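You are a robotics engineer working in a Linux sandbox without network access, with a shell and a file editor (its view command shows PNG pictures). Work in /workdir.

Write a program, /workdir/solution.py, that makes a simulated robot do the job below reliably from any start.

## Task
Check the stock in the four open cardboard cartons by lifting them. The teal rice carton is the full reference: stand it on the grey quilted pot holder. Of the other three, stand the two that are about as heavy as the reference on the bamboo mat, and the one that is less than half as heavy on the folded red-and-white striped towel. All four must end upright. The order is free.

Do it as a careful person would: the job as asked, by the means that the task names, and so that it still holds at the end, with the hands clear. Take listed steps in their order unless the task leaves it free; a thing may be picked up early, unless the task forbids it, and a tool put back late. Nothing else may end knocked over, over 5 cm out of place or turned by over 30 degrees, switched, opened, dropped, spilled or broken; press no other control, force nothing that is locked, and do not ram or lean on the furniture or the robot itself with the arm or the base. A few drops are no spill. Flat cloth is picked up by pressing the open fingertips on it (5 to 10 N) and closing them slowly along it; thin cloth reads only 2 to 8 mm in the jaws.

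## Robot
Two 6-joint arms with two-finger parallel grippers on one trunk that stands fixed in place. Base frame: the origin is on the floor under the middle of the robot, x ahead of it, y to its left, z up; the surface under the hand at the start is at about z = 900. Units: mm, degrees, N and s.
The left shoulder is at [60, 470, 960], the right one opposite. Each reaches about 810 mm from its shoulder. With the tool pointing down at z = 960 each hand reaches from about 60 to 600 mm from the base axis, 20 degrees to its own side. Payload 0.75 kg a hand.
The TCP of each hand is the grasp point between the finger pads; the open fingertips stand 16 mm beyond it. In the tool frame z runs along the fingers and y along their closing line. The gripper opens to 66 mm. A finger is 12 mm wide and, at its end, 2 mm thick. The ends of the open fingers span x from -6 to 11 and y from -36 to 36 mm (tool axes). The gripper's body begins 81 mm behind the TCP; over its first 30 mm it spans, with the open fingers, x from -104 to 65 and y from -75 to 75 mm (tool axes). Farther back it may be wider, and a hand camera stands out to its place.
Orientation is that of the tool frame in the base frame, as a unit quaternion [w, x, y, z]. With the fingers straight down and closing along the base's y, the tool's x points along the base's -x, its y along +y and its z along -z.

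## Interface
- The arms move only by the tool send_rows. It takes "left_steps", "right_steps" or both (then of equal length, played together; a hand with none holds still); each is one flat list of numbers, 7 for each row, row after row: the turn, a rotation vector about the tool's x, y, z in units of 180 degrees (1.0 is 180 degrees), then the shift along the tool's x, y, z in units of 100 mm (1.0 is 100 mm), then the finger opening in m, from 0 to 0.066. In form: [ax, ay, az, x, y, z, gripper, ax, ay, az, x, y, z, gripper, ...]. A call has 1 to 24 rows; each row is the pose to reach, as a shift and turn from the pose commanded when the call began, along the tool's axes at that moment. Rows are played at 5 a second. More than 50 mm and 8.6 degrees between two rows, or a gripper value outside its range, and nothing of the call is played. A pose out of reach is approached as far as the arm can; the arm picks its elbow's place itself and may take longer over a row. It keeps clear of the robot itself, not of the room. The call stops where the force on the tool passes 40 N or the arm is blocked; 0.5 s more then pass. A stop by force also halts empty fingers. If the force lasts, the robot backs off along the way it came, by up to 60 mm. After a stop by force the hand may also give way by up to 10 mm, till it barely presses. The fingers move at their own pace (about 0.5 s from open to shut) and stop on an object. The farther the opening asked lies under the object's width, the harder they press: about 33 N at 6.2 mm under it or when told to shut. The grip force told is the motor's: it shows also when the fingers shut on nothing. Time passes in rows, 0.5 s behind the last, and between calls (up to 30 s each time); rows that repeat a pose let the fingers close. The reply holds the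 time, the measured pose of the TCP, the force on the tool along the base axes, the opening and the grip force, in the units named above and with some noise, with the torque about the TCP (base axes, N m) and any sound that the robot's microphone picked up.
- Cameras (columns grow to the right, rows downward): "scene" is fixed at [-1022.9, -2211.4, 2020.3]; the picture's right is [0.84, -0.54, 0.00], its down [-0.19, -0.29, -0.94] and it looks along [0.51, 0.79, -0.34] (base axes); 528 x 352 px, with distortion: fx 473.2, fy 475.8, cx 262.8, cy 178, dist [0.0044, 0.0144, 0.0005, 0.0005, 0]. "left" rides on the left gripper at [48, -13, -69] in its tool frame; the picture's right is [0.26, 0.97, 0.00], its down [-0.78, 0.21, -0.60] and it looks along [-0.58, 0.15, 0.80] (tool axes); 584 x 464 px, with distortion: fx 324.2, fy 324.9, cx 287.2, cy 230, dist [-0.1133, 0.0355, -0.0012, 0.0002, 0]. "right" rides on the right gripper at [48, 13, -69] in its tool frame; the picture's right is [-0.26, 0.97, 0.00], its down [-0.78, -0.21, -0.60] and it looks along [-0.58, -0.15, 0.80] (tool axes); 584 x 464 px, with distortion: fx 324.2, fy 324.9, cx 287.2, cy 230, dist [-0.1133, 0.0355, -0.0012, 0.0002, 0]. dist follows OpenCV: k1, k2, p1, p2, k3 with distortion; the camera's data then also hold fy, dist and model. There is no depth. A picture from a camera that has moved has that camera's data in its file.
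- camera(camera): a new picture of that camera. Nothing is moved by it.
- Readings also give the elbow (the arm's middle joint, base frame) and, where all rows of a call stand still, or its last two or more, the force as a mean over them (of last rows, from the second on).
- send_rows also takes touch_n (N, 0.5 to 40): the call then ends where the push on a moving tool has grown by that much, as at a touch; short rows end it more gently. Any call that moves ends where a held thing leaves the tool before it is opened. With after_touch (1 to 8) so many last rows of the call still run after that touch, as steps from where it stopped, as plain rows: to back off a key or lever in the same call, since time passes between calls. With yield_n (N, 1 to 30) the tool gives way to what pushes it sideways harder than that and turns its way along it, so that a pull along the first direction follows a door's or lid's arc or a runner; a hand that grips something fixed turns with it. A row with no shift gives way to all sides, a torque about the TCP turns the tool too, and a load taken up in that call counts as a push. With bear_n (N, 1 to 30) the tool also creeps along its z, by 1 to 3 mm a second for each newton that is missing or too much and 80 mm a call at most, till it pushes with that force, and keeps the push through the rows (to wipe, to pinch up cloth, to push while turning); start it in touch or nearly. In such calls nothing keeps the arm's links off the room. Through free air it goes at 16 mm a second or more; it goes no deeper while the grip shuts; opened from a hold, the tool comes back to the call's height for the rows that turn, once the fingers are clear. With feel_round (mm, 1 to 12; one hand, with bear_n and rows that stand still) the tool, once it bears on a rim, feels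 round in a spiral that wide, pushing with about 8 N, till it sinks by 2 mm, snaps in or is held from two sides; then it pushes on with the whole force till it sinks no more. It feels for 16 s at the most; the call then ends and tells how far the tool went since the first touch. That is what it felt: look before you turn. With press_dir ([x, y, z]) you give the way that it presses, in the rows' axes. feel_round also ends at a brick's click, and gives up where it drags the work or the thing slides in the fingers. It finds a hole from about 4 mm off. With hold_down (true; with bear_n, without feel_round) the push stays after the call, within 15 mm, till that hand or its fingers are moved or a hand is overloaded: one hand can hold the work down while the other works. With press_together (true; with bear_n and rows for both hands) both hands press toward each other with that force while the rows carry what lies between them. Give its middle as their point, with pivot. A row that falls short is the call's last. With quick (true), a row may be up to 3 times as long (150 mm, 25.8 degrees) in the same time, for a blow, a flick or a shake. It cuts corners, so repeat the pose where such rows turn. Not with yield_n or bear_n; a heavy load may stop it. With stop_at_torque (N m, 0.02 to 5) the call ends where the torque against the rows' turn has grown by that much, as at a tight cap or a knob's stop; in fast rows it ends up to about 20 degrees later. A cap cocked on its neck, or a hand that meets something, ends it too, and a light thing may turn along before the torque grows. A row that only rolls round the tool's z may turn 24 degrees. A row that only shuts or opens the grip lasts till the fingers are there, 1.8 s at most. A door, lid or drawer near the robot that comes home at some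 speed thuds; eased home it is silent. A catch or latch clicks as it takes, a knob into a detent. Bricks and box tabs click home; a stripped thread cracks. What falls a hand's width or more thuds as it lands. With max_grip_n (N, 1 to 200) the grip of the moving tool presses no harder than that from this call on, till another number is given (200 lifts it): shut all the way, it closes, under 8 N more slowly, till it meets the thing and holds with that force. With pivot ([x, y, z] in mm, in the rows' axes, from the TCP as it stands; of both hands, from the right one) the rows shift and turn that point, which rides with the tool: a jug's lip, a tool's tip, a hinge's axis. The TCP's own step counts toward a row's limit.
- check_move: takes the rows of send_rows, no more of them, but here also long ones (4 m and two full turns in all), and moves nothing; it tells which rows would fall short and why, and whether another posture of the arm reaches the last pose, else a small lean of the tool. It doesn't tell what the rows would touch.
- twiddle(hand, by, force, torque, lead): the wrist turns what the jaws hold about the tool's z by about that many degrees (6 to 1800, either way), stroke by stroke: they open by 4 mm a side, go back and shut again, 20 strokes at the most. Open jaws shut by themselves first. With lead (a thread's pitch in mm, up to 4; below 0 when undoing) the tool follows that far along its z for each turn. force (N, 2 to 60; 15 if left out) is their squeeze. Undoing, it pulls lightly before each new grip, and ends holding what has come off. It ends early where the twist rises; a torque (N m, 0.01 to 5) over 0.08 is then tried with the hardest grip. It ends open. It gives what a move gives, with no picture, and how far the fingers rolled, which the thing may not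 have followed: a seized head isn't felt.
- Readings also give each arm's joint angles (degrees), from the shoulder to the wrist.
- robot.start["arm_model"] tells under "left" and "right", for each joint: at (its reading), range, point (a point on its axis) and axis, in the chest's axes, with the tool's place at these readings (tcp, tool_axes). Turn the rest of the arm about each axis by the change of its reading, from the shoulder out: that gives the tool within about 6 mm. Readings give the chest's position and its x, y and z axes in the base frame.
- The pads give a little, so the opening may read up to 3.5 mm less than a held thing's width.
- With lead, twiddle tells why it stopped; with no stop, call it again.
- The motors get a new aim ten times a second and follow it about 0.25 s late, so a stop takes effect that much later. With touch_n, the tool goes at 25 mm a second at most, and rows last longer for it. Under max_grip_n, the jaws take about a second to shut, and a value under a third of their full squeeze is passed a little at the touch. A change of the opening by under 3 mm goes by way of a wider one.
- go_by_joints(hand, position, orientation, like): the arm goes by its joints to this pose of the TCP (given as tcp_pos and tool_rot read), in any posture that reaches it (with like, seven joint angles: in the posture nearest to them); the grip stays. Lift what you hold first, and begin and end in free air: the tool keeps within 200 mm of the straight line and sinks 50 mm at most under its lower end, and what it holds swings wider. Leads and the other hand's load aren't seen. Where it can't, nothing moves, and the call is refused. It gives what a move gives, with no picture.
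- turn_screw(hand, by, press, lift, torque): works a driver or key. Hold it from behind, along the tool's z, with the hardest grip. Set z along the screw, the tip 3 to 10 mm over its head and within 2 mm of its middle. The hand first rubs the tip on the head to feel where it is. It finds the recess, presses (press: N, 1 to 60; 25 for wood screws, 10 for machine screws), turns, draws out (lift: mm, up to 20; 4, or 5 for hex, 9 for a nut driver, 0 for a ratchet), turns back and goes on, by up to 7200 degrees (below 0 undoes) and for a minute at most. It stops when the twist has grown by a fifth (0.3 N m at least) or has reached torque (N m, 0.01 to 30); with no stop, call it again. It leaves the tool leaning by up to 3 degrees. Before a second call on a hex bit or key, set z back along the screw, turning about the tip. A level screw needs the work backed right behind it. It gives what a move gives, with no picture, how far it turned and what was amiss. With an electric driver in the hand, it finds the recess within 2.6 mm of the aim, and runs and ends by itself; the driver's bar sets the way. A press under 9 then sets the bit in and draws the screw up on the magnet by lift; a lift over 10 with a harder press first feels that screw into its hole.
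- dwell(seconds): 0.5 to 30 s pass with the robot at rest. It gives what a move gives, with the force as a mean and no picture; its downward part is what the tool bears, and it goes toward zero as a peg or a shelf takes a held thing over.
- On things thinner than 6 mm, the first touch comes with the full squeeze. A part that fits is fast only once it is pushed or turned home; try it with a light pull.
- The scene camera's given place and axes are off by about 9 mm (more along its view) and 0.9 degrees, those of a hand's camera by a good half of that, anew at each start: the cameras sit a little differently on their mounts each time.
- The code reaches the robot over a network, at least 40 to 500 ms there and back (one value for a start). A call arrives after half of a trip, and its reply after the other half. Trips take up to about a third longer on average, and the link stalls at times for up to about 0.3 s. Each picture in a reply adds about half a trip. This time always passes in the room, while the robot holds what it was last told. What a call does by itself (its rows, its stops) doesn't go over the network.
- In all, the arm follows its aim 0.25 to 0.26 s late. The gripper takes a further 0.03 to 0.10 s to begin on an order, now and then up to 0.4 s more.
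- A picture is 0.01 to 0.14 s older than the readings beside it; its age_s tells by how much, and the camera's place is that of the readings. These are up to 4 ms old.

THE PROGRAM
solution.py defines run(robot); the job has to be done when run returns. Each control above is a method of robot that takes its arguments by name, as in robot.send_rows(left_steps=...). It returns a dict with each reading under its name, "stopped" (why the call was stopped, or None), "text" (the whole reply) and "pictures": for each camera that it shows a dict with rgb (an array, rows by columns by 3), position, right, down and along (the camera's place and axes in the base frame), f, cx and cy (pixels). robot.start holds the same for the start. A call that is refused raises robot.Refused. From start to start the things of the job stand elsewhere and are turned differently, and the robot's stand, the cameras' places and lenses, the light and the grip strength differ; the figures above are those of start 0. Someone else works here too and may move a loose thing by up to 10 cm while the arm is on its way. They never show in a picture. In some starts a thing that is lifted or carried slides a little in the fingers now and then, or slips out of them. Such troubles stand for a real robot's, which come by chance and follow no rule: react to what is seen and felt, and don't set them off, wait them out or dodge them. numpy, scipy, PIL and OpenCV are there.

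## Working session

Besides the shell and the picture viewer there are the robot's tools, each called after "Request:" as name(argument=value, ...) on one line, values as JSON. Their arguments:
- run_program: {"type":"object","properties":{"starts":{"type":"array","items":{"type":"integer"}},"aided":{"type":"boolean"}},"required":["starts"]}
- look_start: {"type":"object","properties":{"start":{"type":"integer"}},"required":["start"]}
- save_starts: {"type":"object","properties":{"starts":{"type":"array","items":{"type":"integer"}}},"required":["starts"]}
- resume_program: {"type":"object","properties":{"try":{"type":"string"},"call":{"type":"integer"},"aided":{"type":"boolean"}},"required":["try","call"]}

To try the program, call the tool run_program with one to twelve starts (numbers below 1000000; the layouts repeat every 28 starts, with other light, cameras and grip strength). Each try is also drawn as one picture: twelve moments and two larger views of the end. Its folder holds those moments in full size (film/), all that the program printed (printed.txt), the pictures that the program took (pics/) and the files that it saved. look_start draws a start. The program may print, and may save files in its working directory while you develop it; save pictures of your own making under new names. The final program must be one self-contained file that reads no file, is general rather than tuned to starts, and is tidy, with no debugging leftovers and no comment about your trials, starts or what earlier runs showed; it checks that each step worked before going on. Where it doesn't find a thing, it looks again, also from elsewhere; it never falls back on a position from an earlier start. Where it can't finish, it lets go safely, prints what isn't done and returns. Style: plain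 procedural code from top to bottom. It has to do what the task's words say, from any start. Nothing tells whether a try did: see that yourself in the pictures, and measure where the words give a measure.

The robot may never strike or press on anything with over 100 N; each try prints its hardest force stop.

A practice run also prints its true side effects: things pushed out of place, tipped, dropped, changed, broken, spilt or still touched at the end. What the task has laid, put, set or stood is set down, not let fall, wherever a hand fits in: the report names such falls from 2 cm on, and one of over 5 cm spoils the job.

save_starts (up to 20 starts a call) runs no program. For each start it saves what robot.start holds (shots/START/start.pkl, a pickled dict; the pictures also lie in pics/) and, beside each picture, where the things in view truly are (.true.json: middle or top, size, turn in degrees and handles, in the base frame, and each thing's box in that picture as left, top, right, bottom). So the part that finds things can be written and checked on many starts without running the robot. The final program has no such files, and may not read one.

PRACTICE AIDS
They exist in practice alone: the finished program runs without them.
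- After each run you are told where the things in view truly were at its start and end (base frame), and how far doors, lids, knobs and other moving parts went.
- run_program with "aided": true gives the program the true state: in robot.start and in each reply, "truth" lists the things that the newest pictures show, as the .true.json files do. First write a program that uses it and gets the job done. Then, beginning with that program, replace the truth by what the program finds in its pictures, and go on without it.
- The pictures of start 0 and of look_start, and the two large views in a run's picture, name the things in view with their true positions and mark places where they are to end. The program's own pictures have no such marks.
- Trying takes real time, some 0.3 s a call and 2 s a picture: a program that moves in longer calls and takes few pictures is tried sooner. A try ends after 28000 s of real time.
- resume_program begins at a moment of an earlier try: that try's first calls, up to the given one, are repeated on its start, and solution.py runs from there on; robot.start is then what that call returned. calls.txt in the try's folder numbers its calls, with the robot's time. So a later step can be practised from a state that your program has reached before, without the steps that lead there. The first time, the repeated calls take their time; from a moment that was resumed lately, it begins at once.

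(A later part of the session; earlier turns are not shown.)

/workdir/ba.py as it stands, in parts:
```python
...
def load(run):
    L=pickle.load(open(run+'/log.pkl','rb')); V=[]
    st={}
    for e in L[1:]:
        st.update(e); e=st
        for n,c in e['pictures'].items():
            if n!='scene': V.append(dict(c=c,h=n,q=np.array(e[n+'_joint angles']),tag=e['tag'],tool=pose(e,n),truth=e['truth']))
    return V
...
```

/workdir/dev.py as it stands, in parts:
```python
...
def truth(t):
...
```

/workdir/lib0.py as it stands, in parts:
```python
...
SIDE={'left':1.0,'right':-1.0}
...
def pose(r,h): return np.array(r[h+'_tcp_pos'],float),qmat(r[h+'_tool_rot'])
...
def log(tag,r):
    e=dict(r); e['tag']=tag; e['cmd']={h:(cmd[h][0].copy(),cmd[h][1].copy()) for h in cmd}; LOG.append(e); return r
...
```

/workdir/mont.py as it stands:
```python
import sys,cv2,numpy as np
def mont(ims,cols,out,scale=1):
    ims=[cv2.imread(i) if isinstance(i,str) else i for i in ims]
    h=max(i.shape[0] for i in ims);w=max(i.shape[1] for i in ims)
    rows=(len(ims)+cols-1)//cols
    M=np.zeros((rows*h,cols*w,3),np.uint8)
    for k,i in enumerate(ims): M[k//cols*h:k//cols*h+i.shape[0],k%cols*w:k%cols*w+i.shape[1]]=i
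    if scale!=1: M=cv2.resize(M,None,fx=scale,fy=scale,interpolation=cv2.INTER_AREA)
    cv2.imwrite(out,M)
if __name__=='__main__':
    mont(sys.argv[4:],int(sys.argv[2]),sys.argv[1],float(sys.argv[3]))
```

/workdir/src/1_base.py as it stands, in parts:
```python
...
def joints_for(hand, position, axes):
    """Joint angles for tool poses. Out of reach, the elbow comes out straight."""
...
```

```bash
cd /workdir
cat > t3.py <<'E'
from dev import *
import lib0
np.set_printoptions(precision=1,linewidth=200)
for f in sorted(glob.glob('runs/00[89]*/log.pkl'))[:9]:
    L=pickle.load(open(f,'rb')); prev=L[0]; R={h:[] for h in SIDE}
    for e in L[1:]:
        if 'clock' not in e: continue
        for h in SIDE:
            if not np.allclose(e['cmd'][h][0],prev['cmd'][h][0]) and e['tag']=='jmove':
                q=joints_for(h,*lib0.pose(e,h)); qc=joints_for(h,*e['cmd'][h]); q0=joints_for(h,*lib0.pose(prev,h))
                R[h].append(np.r_[q-qc,np.sign(q-q0)*(abs(q-q0)>1)])
        prev=e
    for h in SIDE:
        A=np.array(R[h]); print(f[9:16],h[0],' | '.join(' '.join(f'{A[A[:,6+j]==s,j].mean():4.1f}~{A[A[:,6+j]==s,j].std():.1f}' for s in (1,-1)) for j in range(6)))
L=pickle.load(open('runs/007_start1/log.pkl','rb')); last=None
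for e in L:
    t=truth(e['truth']).get('tea')
    if t is not None and (last is None or (t!=last).any()) and e.get('clock',0)>40: print(e.get('clock'),t,e.get('right_tcp_pos'))
    last=t
E
python3 t3.py 2>/dev/null
```

```text
start0/ l -0.4~0.3 -0.6~0.1 |  0.4~0.3  1.7~0.4 | -1.4~0.5 -0.7~0.6 |  0.3~0.2  0.3~0.2 |  0.8~0.2  1.1~0.4 | -0.2~0.4  0.1~0.0
start0/ r -0.5~0.3 -0.5~0.3 |  0.5~0.3  1.4~0.2 | -0.8~0.2 -1.1~0.6 |  0.4~0.2  0.2~0.2 |  0.6~0.2  1.1~0.5 | -0.2~0.5 -0.0~0.2
start2/ l -0.4~0.4 -0.8~0.0 |  0.5~0.8  1.6~0.3 | -0.9~0.5 -1.9~1.3 |  0.6~0.2  0.2~0.4 |  0.5~0.2  1.5~0.2 |  0.0~0.4  0.0~0.3
start2/ r -0.5~0.2 -0.3~0.4 |  0.6~0.4  1.6~0.3 | -1.0~0.2 -1.3~0.6 |  0.4~0.3  0.1~0.3 |  0.6~0.1  1.3~0.4 |  0.1~0.3 -0.0~0.3
start6/ l -2.2~2.4 25.6~0.0 |  3.6~0.9 14.1~14.0 | -15.7~14.5 -8.1~2.7 | -8.0~13.5  2.5~2.2 |  4.2~1.6  5.6~2.3 | -0.5~5.1  0.8~1.3
start6/ r -0.7~0.4 -0.6~0.4 | -0.3~0.1  1.2~0.4 | -0.1~0.6  0.2~0.3 |  0.5~0.2  0.3~0.1 |  0.0~0.3  0.8~0.2 | -0.2~0.3 -0.0~0.5
start10 l -0.2~0.3 -0.3~0.3 | -0.8~0.1  1.4~0.5 | -0.0~0.3  0.6~1.0 |  0.2~0.1  0.1~0.2 | -0.0~0.3  0.1~0.4 | -0.1~0.4 -0.2~0.2
start10 r -0.0~0.3 -0.1~0.2 | -0.3~0.3  1.2~0.1 |  0.9~0.7  1.0~0.7 | -0.2~0.1 -0.4~0.1 | -0.1~0.4 -0.0~0.0 | -0.4~0.2  0.1~0.3
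start14 l -0.1~0.2 -1.0~0.8 | -1.1~0.6  0.9~0.4 |  0.4~0.8  1.6~0.9 |  0.5~0.3  0.3~0.2 | -0.4~0.5  0.3~0.5 | -0.1~0.3 -0.4~0.6
start14 r -0.4~0.1 -0.4~0.3 |  0.6~0.5  1.8~0.6 | -1.7~0.6 -1.8~1.1 |  0.4~0.2  0.2~0.2 |  1.4~0.2  1.7~0.4 |  0.1~0.4 -0.0~0.1
start16 l -0.3~0.3 -1.0~0.1 |  0.1~0.2  1.5~0.5 | -0.7~0.1 -0.6~0.6 |  0.6~0.1 -0.0~0.2 |  0.7~0.2  1.1~0.3 |  0.3~0.4  0.2~0.3
start16 r -0.3~0.3 -0.6~0.4 |  0.1~0.3  1.4~0.6 | -0.7~0.4 -0.5~0.3 |  0.4~0.2  0.2~0.1 |  0.4~0.2  0.9~0.1 | -0.2~0.3  0.0~0.2
start18 l -0.4~0.3 -0.9~0.4 | -1.0~0.2  0.7~0.3 |  0.7~0.5  1.4~0.3 |  0.5~0.1  0.4~0.3 | -0.6~0.3 -0.2~0.3 | -0.4~0.3 -0.5~0.4
start18 r  0.3~0.1  0.1~0.0 | -0.3~0.4  1.2~0.3 |  0.5~0.3  0.8~0.6 | -0.5~0.3 -0.5~0.0 | -0.3~0.0  0.4~0.4 | -0.3~0.1  0.2~0.0
start20 l -0.4~0.5 -1.3~0.1 | -0.1~0.5  1.4~0.2 | -0.5~0.5 -0.0~1.1 |  0.7~0.1  0.3~0.1 |  0.5~0.2  0.9~0.7 |  0.1~0.2 -0.3~0.2
start20 r -0.5~0.2 -0.6~0.2 |  0.1~0.4  1.3~0.3 |  0.1~0.5 -0.2~0.3 |  0.2~0.1  0.4~0.2 |  0.2~0.3  0.6~0.5 | -0.5~0.3 -0.1~0.2
start22 l -0.4~0.1 -0.8~0.2 | -0.6~0.5  1.2~0.4 | -0.1~0.9  1.2~0.4 |  0.2~0.1  0.4~0.2 | -0.0~0.5 -0.0~0.0 | -0.5~0.3 -0.2~0.0
start22 r -0.1~0.2 -0.1~0.0 | -0.1~0.2  1.0~0.3 |  0.9~0.5  0.3~0.1 | -0.3~0.1 -0.3~0.0 | -0.4~0.2  0.4~0.0 | -0.2~0.2  0.2~0.1
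46.3 [ 308. -251.    1.] [329.7, -232.5, 1009.7]
51.0 [ 308. -246.    1.] [331.4, -229.4, 968.3]
52.5 [ 308. -241.    1.] [331.0, -229.6, 951.3]
53.9 [ 308. -239.    1.] [331.3, -228.8, 937.2]
57.6 [ 305. -234.   -5.] [328.4, -231.4, 1149.3]
```

```bash
cd /workdir && ls && cat src/1_base.py
```

```text
ba.py
ba2.py
ba3.py
dev.py
e1.py
e2.py
e3.py
e4.py
e5.py
lib0.py
lin.pkl
mont.py
ov.py
pics
runs
shots
solution.py
src
start0
summ.py
t1.py
t2.py
t3.py
v
viz.py
"""Weigh four open cartons by lifting them and stand each on the pad that its weight calls for.

The hand cameras survey the counter; its speckles calibrate the cameras and the arms. Each carton
is pinched by a long wall, weighed against the empty hand, carried low and set down by touch.
Units are mm, degrees and N. A place on the counter is (x, y, yaw); a pose is (position, axes).
"""
from types import SimpleNamespace

import cv2
import numpy as np
from scipy.spatial.transform import Rotation

COUNTER = 900.0
REFERENCE = "rice"
CARTONS = ("rice", "pasta", "tablets", "tea")
PADS = ("mat", "towel", "pot holder")
SIZE = {"rice": (115, 48, 170), "pasta": (122, 56, 190), "tablets": (150, 72, 175),
        "tea": (140, 66, 78), "mat": (420, 280, 5), "towel": (158, 162, 16),
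        "pot holder": (180, 180, 11)}
MOUTH = {"rice": (105, 37), "pasta": (111, 43), "tablets": (138, 55), "tea": (122, 49)}
WORK_AREA = ((200, 820), (-720, 720))

SIDE = {"left": 1.0, "right": -1.0}
UPPER_ARM, FOREARM, HAND_LENGTH, ELBOW_CRANK = 305.9, 300.0, 199.7, 11.23
JOINT_LOW = np.array([-100, -60, 25, -150, 12, -168])
JOINT_HIGH = np.array([120, 66, 150, 150, 122, 168])
UP = np.array([0.0, 0.0, 1.0])
TOOL_AHEAD = np.array([[0.0, 0, 1], [0, 1, 0], [-1, 0, 0]])
JAWS_WIDE = 66.0
ARM_UNKNOWNS = 19
VIEW_SLACK = np.array([1.2, 1.2, 1.2, 0.3, 0.3, 0.3])


# ---------------------------------------------------------------- geometry and kinematics

def turn(axis, degrees):
    """Rotation matrices about base axis 0, 1 or 2, for one angle or an array of them."""
    angle = np.radians(degrees)
    i, j = (axis + 1) % 3, (axis + 2) % 3
    matrix = np.zeros(np.shape(angle) + (3, 3))
    matrix[..., axis, axis] = 1
    matrix[..., i, i] = matrix[..., j, j] = np.cos(angle)
    matrix[..., j, i] = np.sin(angle)
    matrix[..., i, j] = -np.sin(angle)
    return matrix


def from_rotvec(degrees):
    return Rotation.from_rotvec(degrees, degrees=True).as_matrix()


def to_rotvec(matrix):
    return Rotation.from_matrix(matrix).as_rotvec(degrees=True)


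def wrap(degrees, period=360):
    return (degrees + period / 2) % period - period / 2


def grid(*axes):
    return np.stack(np.meshgrid(*axes, indexing="ij"), -1).reshape(-1, len(axes)).astype(float)


def placed(points, places):
    """Points of a thing's own frame (origin under its middle) in the base frame, for each place."""
    places = np.asarray(places, float)
    origin = places * [1, 1, 0] + COUNTER * UP
    return points @ turn(2, -places[..., 2]) + origin[..., None, :]


def seen_from(points, place):
    """Points of the base frame in the own frame of a thing at that place."""
    return (points - [place[0], place[1], COUNTER]) @ turn(2, place[2])


def shoulder(hand):
    return np.array([60.0, 470.0 * SIDE[hand], 960.0])


def joints_for(hand, position, axes):
    """Joint angles for tool poses. Out of reach, the elbow comes out straight."""
    wrist = position - HAND_LENGTH * axes[..., 2] - shoulder(hand)
    bearing = np.degrees(np.arctan2(wrist[..., 1], wrist[..., 0]))
    rise = np.arctan2(wrist[..., 2], np.hypot(wrist[..., 0], wrist[..., 1]))
    reach = np.clip(np.linalg.norm(wrist, axis=-1), 50, UPPER_ARM + FOREARM - 0.01)
    excess = UPPER_ARM ** 2 - FOREARM ** 2
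    upper = np.degrees(rise + np.arccos((reach ** 2 + excess) / (2 * UPPER_ARM * reach)))
    fore = np.degrees(rise - np.arccos((reach ** 2 - excess) / (2 * FOREARM * reach)))
    rest = turn(1, fore) @ turn(2, -bearing) @ axes @ TOOL_AHEAD.T
    twist = np.degrees(np.arctan2(rest[..., 1, 0], -rest[..., 2, 0]))
    pitch = np.degrees(np.arccos(np.clip(rest[..., 0, 0], -1, 1)))
    roll = np.degrees(np.arctan2(rest[..., 0, 1], rest[..., 0, 2]))
    sign = -SIDE[hand]
    return np.stack([sign * bearing, 90 - upper - ELBOW_CRANK, upper + ELBOW_CRANK - fore,
                     sign * twist, pitch, sign * roll], -1)


def joint_margin(joints):
    return np.minimum(joints - JOINT_LOW, JOINT_HIGH - joints).min(-1)


def arm_at(hand, joints):
    """Elbow, wrist, tool pose and joint axes for one set of joint angles or an array of them."""
    q = np.moveaxis(np.asarray(joints, float), -1, 0)
    sign = -SIDE[hand]
    base = turn(2, sign * q[0])
    fore = base @ turn(1, q[1] + q[2] - 90) @ turn(0, sign * q[3])
    axes = fore @ turn(1, q[4]) @ turn(0, sign * q[5]) @ TOOL_AHEAD
    elbow = shoulder(hand) + UPPER_ARM * (base @ turn(1, q[1] + ELBOW_CRANK))[..., 2]
    wrist = elbow + FOREARM * fore[..., 0]
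    hinges = [base[..., 2], base[..., 1], base[..., 1], fore[..., 0], fore[..., 1], axes[..., 2]]
    return SimpleNamespace(elbow=elbow, wrist=wrist, tcp=wrist + HAND_LENGTH * axes[..., 2],
                           axes=axes, hinges=hinges)
```

```bash
cd /workdir && cat src/2_calib.py src/3_find.py
```

```text
# ---------------------------------------------------------------- pictures and calibration

def error_basis(hand, joints, point):
    """Shift and turn of a point on the hand for one unit of each unknown of that arm.

    The unknowns are the joints' offsets, their give under the arm's weight, a twist of the
    fingers and, in the last six columns, the camera's seat on its mount.
    """
    arm = arm_at(hand, joints)
    pivots = [shoulder(hand)] * 2 + [arm.elbow] + [arm.wrist] * 3
    hand_middle = (arm.wrist + arm.tcp) / 2

    def about(axis, pivot):
        return np.r_[np.radians(1) * np.cross(axis, point - pivot), axis]

    hinges = np.array([about(axis, pivot) for axis, pivot in zip(arm.hinges, pivots)])
    levers = np.array([np.cross(UP, hand_middle - pivot) @ axis
                       for axis, pivot in zip(arm.hinges, pivots)])
    offsets = hinges.T * [0.7, 0.6, 0.6, 2, 1.5, 2.5]
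    give = (hinges.T * levers)[:, 1:5] / [800, 500, 100, 100]
    twist = np.array([about(axis, arm.tcp) for axis in arm.axes.T]).T * 0.5
    mount = np.kron(np.diag([3.0, 0.35]), arm.axes)
    return np.hstack([offsets, give, twist, mount])


def pixel_rays(view, pixels):
    flat = cv2.undistortPoints(np.reshape(pixels, (-1, 1, 2)).astype(float), view.lens, view.dist)
    return np.c_[flat[:, 0], np.ones(len(flat))]


def project(view, points):
    """Column, row and depth of base-frame points in a view."""
    local = ((points - view.eye) @ view.axes).astype(np.float32)
    depth = local[..., 2]
    x, y = (np.clip(local[..., k] / np.maximum(depth, 1), -2, 2) for k in (0, 1))
    k1, k2, p1, p2 = (float(k) for k in view.dist[:4])
    r2 = x * x + y * y
    gain = 1 + r2 * (k1 + r2 * k2) + 2 * (p1 * y + p2 * x)
    (fx, _, cx), (_, fy, cy) = view.lens[:2].tolist()
    return fx * (x * gain + p2 * r2) + cx, fy * (y * gain + p1 * r2) + cy, depth


def on_counter(eye, directions):
    return eye + directions * (COUNTER - eye[..., 2:]) / np.minimum(directions[..., 2:], -1e-3)


def ramp(values, zero, one):
    return np.clip((values - zero) / (one - zero), 0, 1)


def colour_maps(view):
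    """Soft colour classes of a view's pixels, with the bare counter as the white reference."""
    rgb = cv2.GaussianBlur(view.rgb.astype(np.float32), (0, 0), 0.8) + 1
    spots = on_counter(view.eye, view.rays @ view.axes.T)
    near = (abs(spots[..., 0] - 500) < 250) & (abs(spots[..., 1]) < 600)
    sample = rgb[::2, ::2]
    pale = (sample.min(-1) > 0.75 * sample.max(-1)) & (sample.min(-1) > 80)
    chosen = next((mask for mask in (pale & near, pale) if mask.sum() > 300), None)
    white = np.full(3, 180.0) if chosen is None else np.percentile(sample[chosen], 60, axis=0)
    balanced = (rgb / white).astype(np.float32)
    hue, saturation, value = cv2.split(cv2.cvtColor(balanced, cv2.COLOR_RGB2HSV))
    vivid = ramp(saturation, 0.15, 0.3) * ramp(saturation * value, 0.04, 0.09)

    def band(low, high):
        return vivid * ramp(abs(wrap(hue - (low + high) / 2)) - (high - low) / 2, 6, -2)

    maps = {"rice": band(165, 200), "pasta": band(75, 150), "tablets": band(210, 245),
            "towel": band(-25, 10), "mat": band(27, 60) * ramp(value, 0.45, 0.65),
            "tea": (1 - vivid) * ramp(value, 0.35, 0.55),
            "pot holder": ramp(saturation, 0.3, 0.2) * ramp(value, 0.15, 0.3) * ramp(value, 0.9, 0.7)}
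    printed = maps["rice"] + maps["pasta"] + maps["tablets"] + maps["towel"]
    maps["hollow"] = (1 - printed) * ramp(value, 0.75, 0.45)
    maps["light"] = np.log(value + 0.1) + printed
    maps["value"] = value
    return maps


def make_view(picture, hand=None, joints=None):
    """A picture with its camera, its colour classes and, for a hand's camera, the counter's speckles."""
    view = SimpleNamespace(rgb=np.ascontiguousarray(picture["rgb"], np.uint8), hand=hand, links=[])
    view.lens = np.array([[picture["f"], 0, picture["cx"]],
                          [0, picture.get("fy", picture["f"]), picture["cy"]], [0, 0, 1]])
    view.dist = np.array(picture.get("dist", np.zeros(5)), float)
    view.eye = view.read_eye = np.array(picture["position"], float)
    view.axes = view.read_axes = np.array([picture["right"], picture["down"], picture["along"]]).T
    rows, columns = np.mgrid[:view.rgb.shape[0]:2, :view.rgb.shape[1]:2]
    view.rays = pixel_rays(view, np.stack([columns, rows], -1)).reshape(rows.shape + (3,))
    view.maps = colour_maps(view)
    if hand:
        view.basis = error_basis(hand, joints, view.eye)
        view.own_error = np.zeros(6)
        find_speckles(view)
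    return view


def find_speckles(view):
    bare = cv2.medianBlur((view.maps["tea"] > 0.9).astype(np.uint8), 7)
    grey = cv2.cvtColor(view.rgb, cv2.COLOR_RGB2GRAY)
    keys, marks = cv2.SIFT_create(2500, contrastThreshold=0.008).detectAndCompute(
        grey, cv2.erode(bare, np.ones((9, 9), np.uint8)))
    view.speckles, view.marks = np.zeros((0, 3)), None
    if keys:
        rays = pixel_rays(view, [key.pt for key in keys])
        steep = (rays @ view.axes.T)[:, 2] < -0.35 * np.linalg.norm(rays, axis=1)
        view.speckles, view.marks = rays[steep], marks[steep]


def link_views(view, other):
    """Note in view.links the rays of the speckles that both views show."""
    if min(len(view.speckles), len(other.speckles)) < 20:
        return
    here, there = (on_counter(v.eye, v.speckles @ v.axes.T)[:, :2].astype(np.float32)
                   for v in (view, other))
    close = np.hypot(here[:, :1] - there[:, 0], here[:, 1:] - there[:, 1]) < 130
    nearest = cv2.BFMatcher().knnMatch(view.marks, other.marks, 2, mask=close.astype(np.uint8))
    pairs = np.array([(m[0].queryIdx, m[0].trainIdx) for m in nearest
                      if len(m) == 2 and m[0].distance < 0.75 * m[1].distance])
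    if len(pairs) < 15:
        return
    _, agree = cv2.findHomography(here[pairs[:, 0]], there[pairs[:, 1]], cv2.RANSAC, 2.0)
    if agree is not None and agree.sum() >= 15:
        pairs = pairs[agree[:, 0] > 0]
        pairs = pairs[::1 + len(pairs) // 60]
        view.links.append((other, view.speckles[pairs[:, 0]], other.speckles[pairs[:, 1]]))


def correct_view(view, arm_error):
    change = view.basis @ arm_error + view.own_error * VIEW_SLACK
    view.eye = view.read_eye + change[:3]
    view.axes = from_rotvec(change[3:]) @ view.read_axes


def calibrate(views, arm_errors):
    """Adjust the arms' unknowns and the views till the shared speckles meet on the counter."""
    order = {id(view): k for k, view in enumerate(views)}
    links = [(view, other, a, b) for view in views for other, a, b in view.links if id(other) in order]
    links += [(other, view, b, a) for view, other, a, b in links]
    unknowns = np.concatenate([arm_errors["left"], arm_errors["right"]] + [v.own_error for v in views])
    effect = np.zeros((len(views), 6, len(unknowns)))
    for k, view in enumerate(views):
        shared, own = ARM_UNKNOWNS * (view.hand == "right"), 2 * ARM_UNKNOWNS + 6 * k
        effect[k, :, shared:shared + ARM_UNKNOWNS] = view.basis
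        effect[k, :, own:own + 6] = np.diag(VIEW_SLACK)
    nudges = np.vstack([np.zeros(12), np.eye(12) * 0.01]).reshape(13, 2, 6)
    shifts = nudges[:, :, None, :3]
    turns = from_rotvec(nudges[..., 3:].reshape(-1, 3)).reshape(13, 2, 3, 3)
    for tolerance in (30, 10, 4, 2, 1, 0.7, 0.7, 0.7):
        normal, gradient = np.eye(len(unknowns)), unknowns.copy()
        for view, other, rays, other_rays in links:
            directions = rays @ (turns[:, 0] @ view.axes).transpose(0, 2, 1)
            spots = on_counter(view.eye + shifts[:, 0], directions)
            local = (spots - other.eye - shifts[:, 1]) @ (turns[:, 1] @ other.axes)
            miss = (local[..., :2] / local[..., 2:] - other_rays[:, :2]) * other.lens[0, 0]
            weight = np.repeat(1 / (1 + (miss[0] ** 2).sum(-1) / tolerance ** 2), 2)
            slope = (miss[1:] - miss[0]).reshape(12, -1) / 0.01
            both = np.vstack([effect[order[id(view)]], effect[order[id(other)]]])
            normal += both.T @ ((slope * weight) @ slope.T) @ both
            gradient += both.T @ (slope @ (weight * miss[0].ravel()))
        unknowns = unknowns - np.linalg.solve(normal, gradient)
        arm_errors["left"], arm_errors["right"] = unknowns[:2 * ARM_UNKNOWNS].reshape(2, -1)
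        for view, own in zip(views, unknowns[2 * ARM_UNKNOWNS:].reshape(-1, 6)):
            view.own_error = own
            correct_view(view, arm_errors[view.hand])


# ---------------------------------------------------------------- finding the things

def finger_mask(views):
    """The pixels that are dark in every view of one hand: its own fingers."""
    dark = np.max([view.maps["value"] for view in views], axis=0) < 0.55
    dark = cv2.morphologyEx(dark.astype(np.uint8), cv2.MORPH_OPEN, np.ones((5, 5), np.uint8))
    _, labels = cv2.connectedComponents(dark)
    from_below = np.isin(labels, labels[-3]) & (dark > 0)
    return cv2.dilate(from_below.astype(np.uint8), np.ones((7, 7), np.uint8)) > 0


def sight_depth(view, cartons):
    """How far each second pixel sees before it meets the fingers or one of these cartons."""
    depth = np.where(view.hidden[::2, ::2], 0.0, np.inf)
    for name, place in cartons.items():
        length, width, height = SIZE[name]
        eye = seen_from(view.eye, place)
        rays = view.rays @ (view.axes.T @ turn(2, place[2])) + 1e-9
        low = (np.array([-length / 2, -width / 2, 0]) - eye) / rays
        high = (np.array([length / 2, width / 2, height + 3]) - eye) / rays
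        enter, leave = np.minimum(low, high).max(-1), np.maximum(low, high).min(-1)
        depth = np.where((enter < leave) & (leave > 0), np.minimum(depth, enter), depth)
    return depth


def outline(length, width, counts=(7, 4), span=0.8):
    """Points along the sides of a level rectangle, and their outward normals."""
    points, normals = [], []
    for side in (-1, 1):
        points += [(t * length / 2, side * width / 2, 0) for t in np.linspace(-span, span, counts[0])]
        points += [(side * length / 2, t * width / 2, 0) for t in np.linspace(-span, span, counts[1])]
        normals += [(0, side, 0)] * counts[0] + [(side, 0, 0)] * counts[1]
    return np.array(points, float), np.array(normals, float)


def ground_under(places, things):
    """Thickness of the pad under the middle of each place, 0 on the bare counter."""
    ground = np.zeros(np.shape(places)[:-1])
    for pad in PADS:
        if pad in things:
            within = (abs(seen_from(places, things[pad]))[..., :2] < np.divide(SIZE[pad][:2], 2)).all(-1)
            ground = np.maximum(ground, within * SIZE[pad][2])
    return ground


def sample(view, depth, layer, points):
    """A map's values where the points show in the view, and whether they are in sight."""
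    columns, rows, distance = project(view, points)
    height, width = view.rgb.shape[:2]
    visible = (columns > 1) & (columns < width - 2) & (rows > 1) & (rows < height - 2) & (distance > 20)
    columns, rows = columns * visible, rows * visible
    visible &= distance < depth[rows.astype(int) // 2, columns.astype(int) // 2] + 8
    return cv2.remap(view.maps[layer], columns, rows, cv2.INTER_LINEAR), visible


def pooled(samples, unseen):
    """Each point's mean over the views that show it, and whether any does."""
    count = sum(visible.astype(float) for _, visible in samples)
    total = sum(values * visible for values, visible in samples)
    return (total + 0.05 * unseen) / (count + 0.05), count > 0


def likeness(name, places, sights, things, blur):
    """For each place: how well edges, filling and colour match the thing, and the share in sight."""
    length, width, height = SIZE[name]
    carton = name in CARTONS
    top = MOUTH[name] if carton else (length, width)
    edge, normals = outline(*top) if carton else outline(*top, counts=(10, 10), span=0.75)
    rise = (ground_under(places, things) * carton)[:, None, None] * UP + height * UP
    inner, outer = (placed(edge + side * blur * normals, places) + rise for side in (-1, 1))
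    filling = placed(grid(np.linspace(-0.36, 0.36, 4), (-0.3, 0.05, 0.3), [0]) * [*top, 0], places) + rise
    layer, sign = (name, 1) if name in ("mat", "towel") else ("light", -1)
    steps = []
    for view, depth in sights:
        (inside, seen_in), (outside, seen_out) = (sample(view, depth, layer, p) for p in (inner, outer))
        steps.append((np.clip(sign * (inside - outside) / 0.5, -1, 1), seen_in & seen_out))
    edges, seen = pooled(steps, 0.25)
    filled, _ = pooled([sample(v, d, "hollow" if carton else name, filling) for v, d in sights], 0.5)
    if carton:
        flaps, normals = outline((length + top[0]) / 2, (width + top[1]) / 2, (5, 3), 0.7)
        flaps = placed(flaps, places) + rise - 15 * UP
        normals = normals @ turn(2, -places[:, 2]) + 0.2 * UP
        total, count = 0.3, 1.0
        for view, depth in sights:
            values, visible = sample(view, depth, name, flaps)
            towards = view.eye - flaps
            weight = visible * ramp((normals * towards).sum(-1) / np.linalg.norm(towards, axis=-1), 0.1, 0.5)
            total, count = total + (values * weight).sum(-1), count + weight.sum(-1)
        colour = total / count
    else:
        colour = 1 - pooled([sample(v, d, name, placed(edge + 14 * normals, places) + rise)
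                             for v, d in sights], 0.4)[0].mean(-1)
    return np.stack([edges.mean(-1), filled.mean(-1), colour, seen.mean(-1)], -1)


def best_place(name, views, things, around=None):
    """The place where the views fit the thing best, anywhere or near a place, and its likeness."""
    others = {other: things[other] for other in CARTONS if other in things and other != name}
    sights = [(view, sight_depth(view, others)) for view in views]
    carton = name in CARTONS
    weights = np.array([1.0, 0.7, 0.6, 0.0])
    step = SIZE[name][0] / 18
    spots = grid(*(np.arange(low, high, step) for low, high in WORK_AREA), [0])
    if around is not None:
        spots = spots[np.linalg.norm(spots[:, :2] - around[:2], axis=1) < 135]
    middle = grid((-11, 0, 11), (-11, 0, 11), [SIZE[name][2]])
    middles = placed(middle, spots) + (ground_under(spots, things) * carton)[:, None, None] * UP
    likely = pooled([sample(v, d, "hollow" if carton else name, middles) for v, d in sights],
                    0.0 if around is None else 0.5)[0].mean(-1)
    spots = spots[np.argsort(-likely)[:min(2500, max(20, (likely > 0.3).sum()))]]
    yaws = np.arange(0, 180, 10)
    scores = np.array([likeness(name, spots + yaw * UP, sights, things, step * 0.8) @ weights for yaw in yaws])
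    places, scores = spots + yaws[scores.argmax(0), None] * UP, scores.max(0)
    results = []
    for _ in range(4):
        place = places[scores.argmax()]
        scores[np.linalg.norm(places[:, :2] - place[:2], axis=1) < 2.5 * step] = -np.inf
        for scale, blur in ((0.5, 0.6), (0.25, 0.4), (0.12, 0.3), (0.06, 0.3)):
            tries = place + grid(*[range(-2, 3)] * 3) * [step, step, 10] * scale
            parts = likeness(name, tries, sights, things, blur * step)
            fit = parts @ weights
            place = np.average(tries, axis=0, weights=np.exp((fit - fit.max()) / 0.02))
        results.append((place, parts[fit.argmax()]))
    return max(results, key=lambda result: result[1] @ weights)
```

```bash
cd /workdir && cat dev.py t2.py lib0.py e5.py; ls runs
```

```text
import glob,pickle,time,sys,os
import numpy as np
np.set_printoptions(suppress=True,precision=1,linewidth=170)
exec(''.join(open(f).read() for f in sorted(glob.glob('/workdir/src/*.py'))))
from mont import mont
NAMES={'frag':'rice','past':'pasta','dish':'tablets','tea ':'tea','bamb':'mat','fold':'towel','pot ':'pot holder'}
def truth(t):
    o={}
    for x in t:
        n=NAMES.get(x['name'][:4])
        if n and 'yaw' in x:
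            p=np.array([x['centre'][0],x['centre'][1],x['yaw']])
            if n=='pot holder': p[:2]+=(turn(2,p[2])@[0,-9.5,0])[:2]
            o[n]=p
    return o
def loadviews(run):
    L=pickle.load(open(run+'/log.pkl','rb')); st={}; V=[]
    for e in L:
        st.update(e)
        for n,c in e['pictures'].items():
            if n!='scene' and e['tag']!='start':
                v=make_view(c,n,np.delete(st[n+'_joint angles'],2)); v.tag=e['tag']; v.truth=truth(e['truth']); v.q=np.delete(st[n+'_joint angles'],2); V.append(v)
    return V
def calibrated(run):
    V=loadviews(run); err={h:np.zeros(ARM_UNKNOWNS) for h in SIDE}; S=[v for v in V if v.tag=='survey']
    for i,v in enumerate(S):
        for o in S[:i]: link_views(v,o)
    calibrate(S,err)
    return V,S,err
def ortho(v,place,z,half=(110,70),k=2):
    P=placed(np.c_[grid(np.arange(-half[1],half[1],1/k),np.arange(-half[0],half[0],1/k))[:,::-1],np.full(4*half[0]*half[1]*k*k,z)],place)
    u,w,d=project(v,P); sh=(2*half[1]*k,2*half[0]*k)
    return cv2.remap(v.rgb[...,::-1],u.reshape(sh),w.reshape(sh),cv2.INTER_LINEAR)
from dev import *
np.set_printoptions(precision=2)
def e(p,t,n): d=p-t; d[2]=wrap(d[2],180 if n in CARTONS+('mat',) else 90); return d
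def f(n,d,s): return f"{n[:3]} {d[0]:3.0f} {d[1]:3.0f} {d[2]:2.0f} |{'/'.join(str(int(min(x*100,99))) for x in s)}|"
for run in sorted(os.path.dirname(f) for f in glob.glob(sys.argv[1]+'/log.pkl')):
    V,S,err=calibrated(run); t=time.time()
    for h in SIDE:
        m=finger_mask([v for v in S if v.hand==h])
        for v in V:
            if v.hand==h: v.hidden=m
    T={}; [T.update(v.truth) for v in S]; th={}; o=[]
    for n in ('pasta','tablets','rice','tea')+PADS:
        th[n],s=best_place(n,S,th); o.append(f(n,e(th[n],T[n],n),s))
    print(run[-2:],' '.join(o),round(time.time()-t)); o=[]
    for v in V:
        if v.tag.startswith('near'):
            for w in S: link_views(v,w)
            calibrate(S+[v],err); n=NAMES[(v.tag[5:]+' ')[:4]]
            p,s=best_place(n,[v],th,th[n]); o.append(f(n,e(p,th[n],n),s)+str(len(v.links)))
    print('   ',' '.join(o))
import numpy as np, pickle, time, os
from scipy.spatial.transform import Rotation as Rot, Slerp
SIDE={'left':1.0,'right':-1.0}
DOWN=np.diag([-1.0,1.0,-1.0])
cmd={}; grip={'left':66.0,'right':66.0}; LOG=[]
def rz(d): return Rot.from_euler('z',d,degrees=True).as_matrix()
def ry(d): return Rot.from_euler('y',d,degrees=True).as_matrix()
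def rx(d): return Rot.from_euler('x',d,degrees=True).as_matrix()
def qmat(q): return Rot.from_quat([q[1],q[2],q[3],q[0]]).as_matrix()
def matq(R):
    q=Rot.from_matrix(R).as_quat(); return [float(q[3]),float(q[0]),float(q[1]),float(q[2])]
def pose(r,h): return np.array(r[h+'_tcp_pos'],float),qmat(r[h+'_tool_rot'])
def tool(yaw,tilt=0,lean=0):
    return rz(yaw)@rx(lean)@ry(-tilt)@DOWN
def log(tag,r):
    e=dict(r); e['tag']=tag; e['cmd']={h:(cmd[h][0].copy(),cmd[h][1].copy()) for h in cmd}; LOG.append(e); return r
def dump(): pickle.dump(LOG,open('log.pkl','wb'))
def init(robot):
    for h in SIDE:
        p,R=pose(robot.start,h); cmd[h]=(p+[0,0,2],DOWN.copy())
    log('start',robot.start)
def jgo(robot,h,p,R,tag='jgo',like=None):
    kw={} if like is None else {'like':like}
    r=robot.go_by_joints(hand=h,position=[float(x) for x in p],orientation=matq(R),**kw)
    cmd[h]=(np.array(p,float),R.copy()); return log(tag,r)
def rows(robot,h,poses,g=None,tag='rows',**kw):
    if g is not None: grip[h]=g
    r=None
    for i in range(0,len(poses),24):
        p0,R0=cmd[h]; st=[]
        for p,R in poses[i:i+24]:
            st+=list(Rot.from_matrix(R0.T@R).as_rotvec()/np.pi)+list(R0.T@(np.array(p)-p0)/100)+[grip[h]/1000]
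        r=robot.send_rows(**{h+'_steps':[float(x) for x in st]},**kw)
        cmd[h]=(np.array(p,float),R.copy()); log(tag,r)
        if r['stopped']:
            print('STOP',tag,r['stopped']); cmd[h]=pose(r,h); break
    return r
def move(robot,h,p,R=None,g=None,step=25,rstep=7,hold=0,tag='move',**kw):
    p0,R0=cmd[h]; p=np.array(p,float); R=R0 if R is None else R
    w=Rot.from_matrix(R0.T@R).as_rotvec()
    n=int(max(1,np.ceil(np.linalg.norm(p-p0)/step),np.ceil(np.degrees(np.linalg.norm(w))/rstep)))
    ps=[(p0+(p-p0)*k/n,R0@Rot.from_rotvec(w*k/n).as_matrix()) for k in range(1,n+1)]
    return rows(robot,h,ps+[ps[-1]]*hold,g,tag,**kw)
def cam(robot,c,tag='cam'): return log(tag,robot.camera(camera=c))
def things(r):
    t=r['truth']; t=t['things'] if isinstance(t,dict) and 'things' in t else t
    return {x['name'][:4].strip():x for x in t}
def show(tag,r,h):
    p,R=pose(r,h)
    print(tag,'t',r['clock'],'p',p,'err',np.round(p-cmd[h][0],1),np.round(np.degrees(Rot.from_matrix(R@cmd[h][1].T).as_rotvec()),1),'F',r[h+'_contact_force'],'T',r[h+'_wrist_torque'],'g',r[h+'_grip_width'],r[h+'_finger_force'])
L1,L2,L3,OFF=305.9,300.0,199.7,11.23
CT=ry(-90)@DOWN
def shoulder(h): return np.array([60,470*SIDE[h],960.0])
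def ik(h,p,R):
    m=-SIDE[h]; w=np.array(p)-L3*R[:,2]-shoulder(h)
    az=np.degrees(np.arctan2(w[1],w[0])); r=np.hypot(w[0],w[1]); d=np.linalg.norm(w)
    d=min(d,L1+L2-0.01)
    el=np.arctan2(w[2],r)
    a=el+np.arccos((L1*L1+d*d-L2*L2)/(2*L1*d)); e=el-np.arccos((L2*L2+d*d-L1*L1)/(2*L2*d))
    q1=90-np.degrees(a)-OFF; q3=90-q1-np.degrees(e)
    M=(rz(az)@ry(-np.degrees(e))).T@R@CT.T
    q5=np.degrees(np.arccos(np.clip(M[0,0],-1,1))); q4=np.degrees(np.arctan2(M[1,0],-M[2,0])); q6=np.degrees(np.arctan2(M[0,1],M[0,2]))
    return np.array([m*az,q1,0,q3,m*q4,q5,m*q6])
def fk(h,q,jac=False):
    m=-SIDE[h]; S=shoulder(h); A=rz(m*q[0]); E=S+A@ry(q[1]+OFF)@[0,0,L1]; F=A@ry(q[1]+q[3]-90); W=E+F[:,0]*L2
    G=F@rx(m*q[4]); R=G@ry(q[5])@rx(m*q[6])@CT; p=W+L3*R[:,2]
    if not jac: return p,R
    ax=[m*A[:,2],A[:,1],A[:,1],m*F[:,0],G[:,1],m*R[:,2]]; pt=[S,S,E,W,W,W]
    return np.array([np.r_[np.cross(a,p-c)/1000,a] for a,c in zip(ax,pt)]).T
def tau(r,h):
    F=r.get(h+'_mean force') or r[h+'_contact_force']
    return fk(h,r[h+'_joint angles'],True).T@np.r_[F,r[h+'_wrist_torque']]
def show2(tag,r,h):
    p,R=pose(r,h); q=ik(h,*cmd[h]); qq=np.array(r[h+'_joint angles'])
    f=lambda v,n=1:' '.join(f'{x:{4+n}.{n}f}' for x in v)
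    print(f"{tag:8s} t{r['clock']:6.1f} z{p[2]:7.1f} e",f(p-cmd[h][0]),'| dq',f(np.delete(qq-q,2)) if q is not None else None,'| F',f(r.get(h+'_mean force') or r[h+'_contact_force']),'| tau',f(tau(r,h),2),'| g',r[h+'_grip_width'],r[h+'_finger_force'])
bias={h:np.array([0,0,12.0]) for h in SIDE}
def servo(robot,h,p,R,n=2,tol=1.5,**kw):
    p=np.array(p,float)
    for i in range(n):
        r=move(robot,h,p+bias[h],R,hold=2,**kw); e=p-pose(r,h)[0]
        if np.abs(e).max()<tol or r['stopped']: break
        if i<n-1: bias[h]=np.clip(bias[h]+e,-35,35)
    return r
def cyc(robot,h,p,tag,n=2,amp=20):
    F=[]
    for k in range(n):
        for sg in (1,-1):
            R=cmd[h][1]; p=np.array(p,float)
            r=move(robot,h,p+[0,0,amp*(sg>0)],step=5,hold=3,tag=tag); F.append(r[h+'_mean force'][2])
    print(tag,F,round(np.mean(F),2))
def tr(robot,h,k):
    t=things(cam(robot,h))[k]; print('   truth',t['centre'],t['yaw'],'tilt',t['tilt'],t['foot_top_z'])
CAMP={'left':np.array([48,-13,-69.]),'right':np.array([48,13,-69.])}
def _on(M): u,_,v=np.linalg.svd(M); return u@v
CAMR={'left':_on(np.array([[.26,.97,0],[-.78,.21,-.6],[-.58,.15,.8]]).T),'right':_on(np.array([[-.26,.97,0],[-.78,-.21,-.6],[-.58,-.15,.8]]).T)}
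LO=np.array([-170,-60,-1,22,-120,15,-168]);HI=np.array([170,66,1,150,120,122,168])
def okq(q): return q is not None and (q>LO).all() and (q<HI).all()
def look_pose(h,eye,at,q0):
    a=np.array(at,float)-eye; a/=np.linalg.norm(a); r=np.cross([1,0,0],a); r/=np.linalg.norm(r); best=None
    for roll in range(0,360,10):
        R=np.array([r,np.cross(a,r),a]).T@rz(roll)@CAMR[h].T; p=np.array(eye)-R@CAMP[h]; q=ik(h,p,R)
        if okq(q):
            c=np.linalg.norm(q-q0)
            if best is None or c<best[0]: best=(c,p,R,q)
    return best
def jmove(robot,h,q,g=None,tag='jmove',hold=2):
    q0=ik(h,*cmd[h]); n=1
    while True:
        ps=[fk(h,q0+(q-q0)*k/n) for k in range(n+1)]
        if all(np.linalg.norm(a[0]-b[0])<35 and Rot.from_matrix(a[1].T@b[1]).magnitude()<np.radians(8) for a,b in zip(ps,ps[1:])): break
        n+=1
    return rows(robot,h,ps[1:]+[ps[-1]]*hold,g,tag)
def run(robot):
    init(robot)
    for h in SIDE:
        p=cmd[h][0].copy(); p[2]=max(p[2],1150); p[1]+=SIDE[h]*25; move(robot,h,p,step=30)
    jmove(robot,'right',ik('right',[330,-200,1190],tool(0,0)),g=30)
    jmove(robot,'left',look_pose('left',np.array([330,130,1270.]),(330,-200,1270),ik('left',*cmd['left']))[3]); cam(robot,'left')
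    jmove(robot,'right',ik('right',[330,-200,1190],tool(-90,0))); cam(robot,'left')
    jmove(robot,'right',ik('right',[330,-200,1190],tool(90,0))); cam(robot,'left')
    dump()
003_start3
004_start6
005_start1
006_start1
007_start1
008_start0
008_start2
008_start3
008_start6
009_start10
009_start14
009_start16
009_start18
009_start20
009_start22
009_start23
009_start26
009_start3
009_start4
009_start5
009_start7
010_start7
```

```bash
cd /workdir && ls runs/009_start10 runs/009_start10/pics | head -60; cat mont.py; python3 mont.py v/m1.png 4 0.6 $(ls runs/009_start10/pics/*.png | grep -v scene | head -16)
```

```text
runs/009_start10:
calls.txt
film
film.png
log.pkl
pics
printed.txt
solution.py

runs/009_start10/pics:
000_left.json
000_left.png
000_right.json
000_right.png
000_scene.json
000_scene.png
006_left.json
006_left.png
008_left.json
008_left.png
010_left.json
010_left.png
013_left.json
013_left.png
017_left.json
017_left.png
019_left.json
019_left.png
024_left.json
024_left.png
026_left.json
026_left.png
030_right.json
030_right.png
032_right.json
032_right.png
034_right.json
034_right.png
037_right.json
037_right.png
041_right.json
041_right.png
043_right.json
043_right.png
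047_scene.json
047_scene.png
import sys,cv2,numpy as np
def mont(ims,cols,out,scale=1):
    ims=[cv2.imread(i) if isinstance(i,str) else i for i in ims]
    h=max(i.shape[0] for i in ims);w=max(i.shape[1] for i in ims)
    rows=(len(ims)+cols-1)//cols
    M=np.zeros((rows*h,cols*w,3),np.uint8)
    for k,i in enumerate(ims): M[k//cols*h:k//cols*h+i.shape[0],k%cols*w:k%cols*w+i.shape[1]]=i
    if scale!=1: M=cv2.resize(M,None,fx=scale,fy=scale,interpolation=cv2.INTER_AREA)
    cv2.imwrite(out,M)
if __name__=='__main__':
    mont(sys.argv[4:],int(sys.argv[2]),sys.argv[1],float(sys.argv[3]))
```

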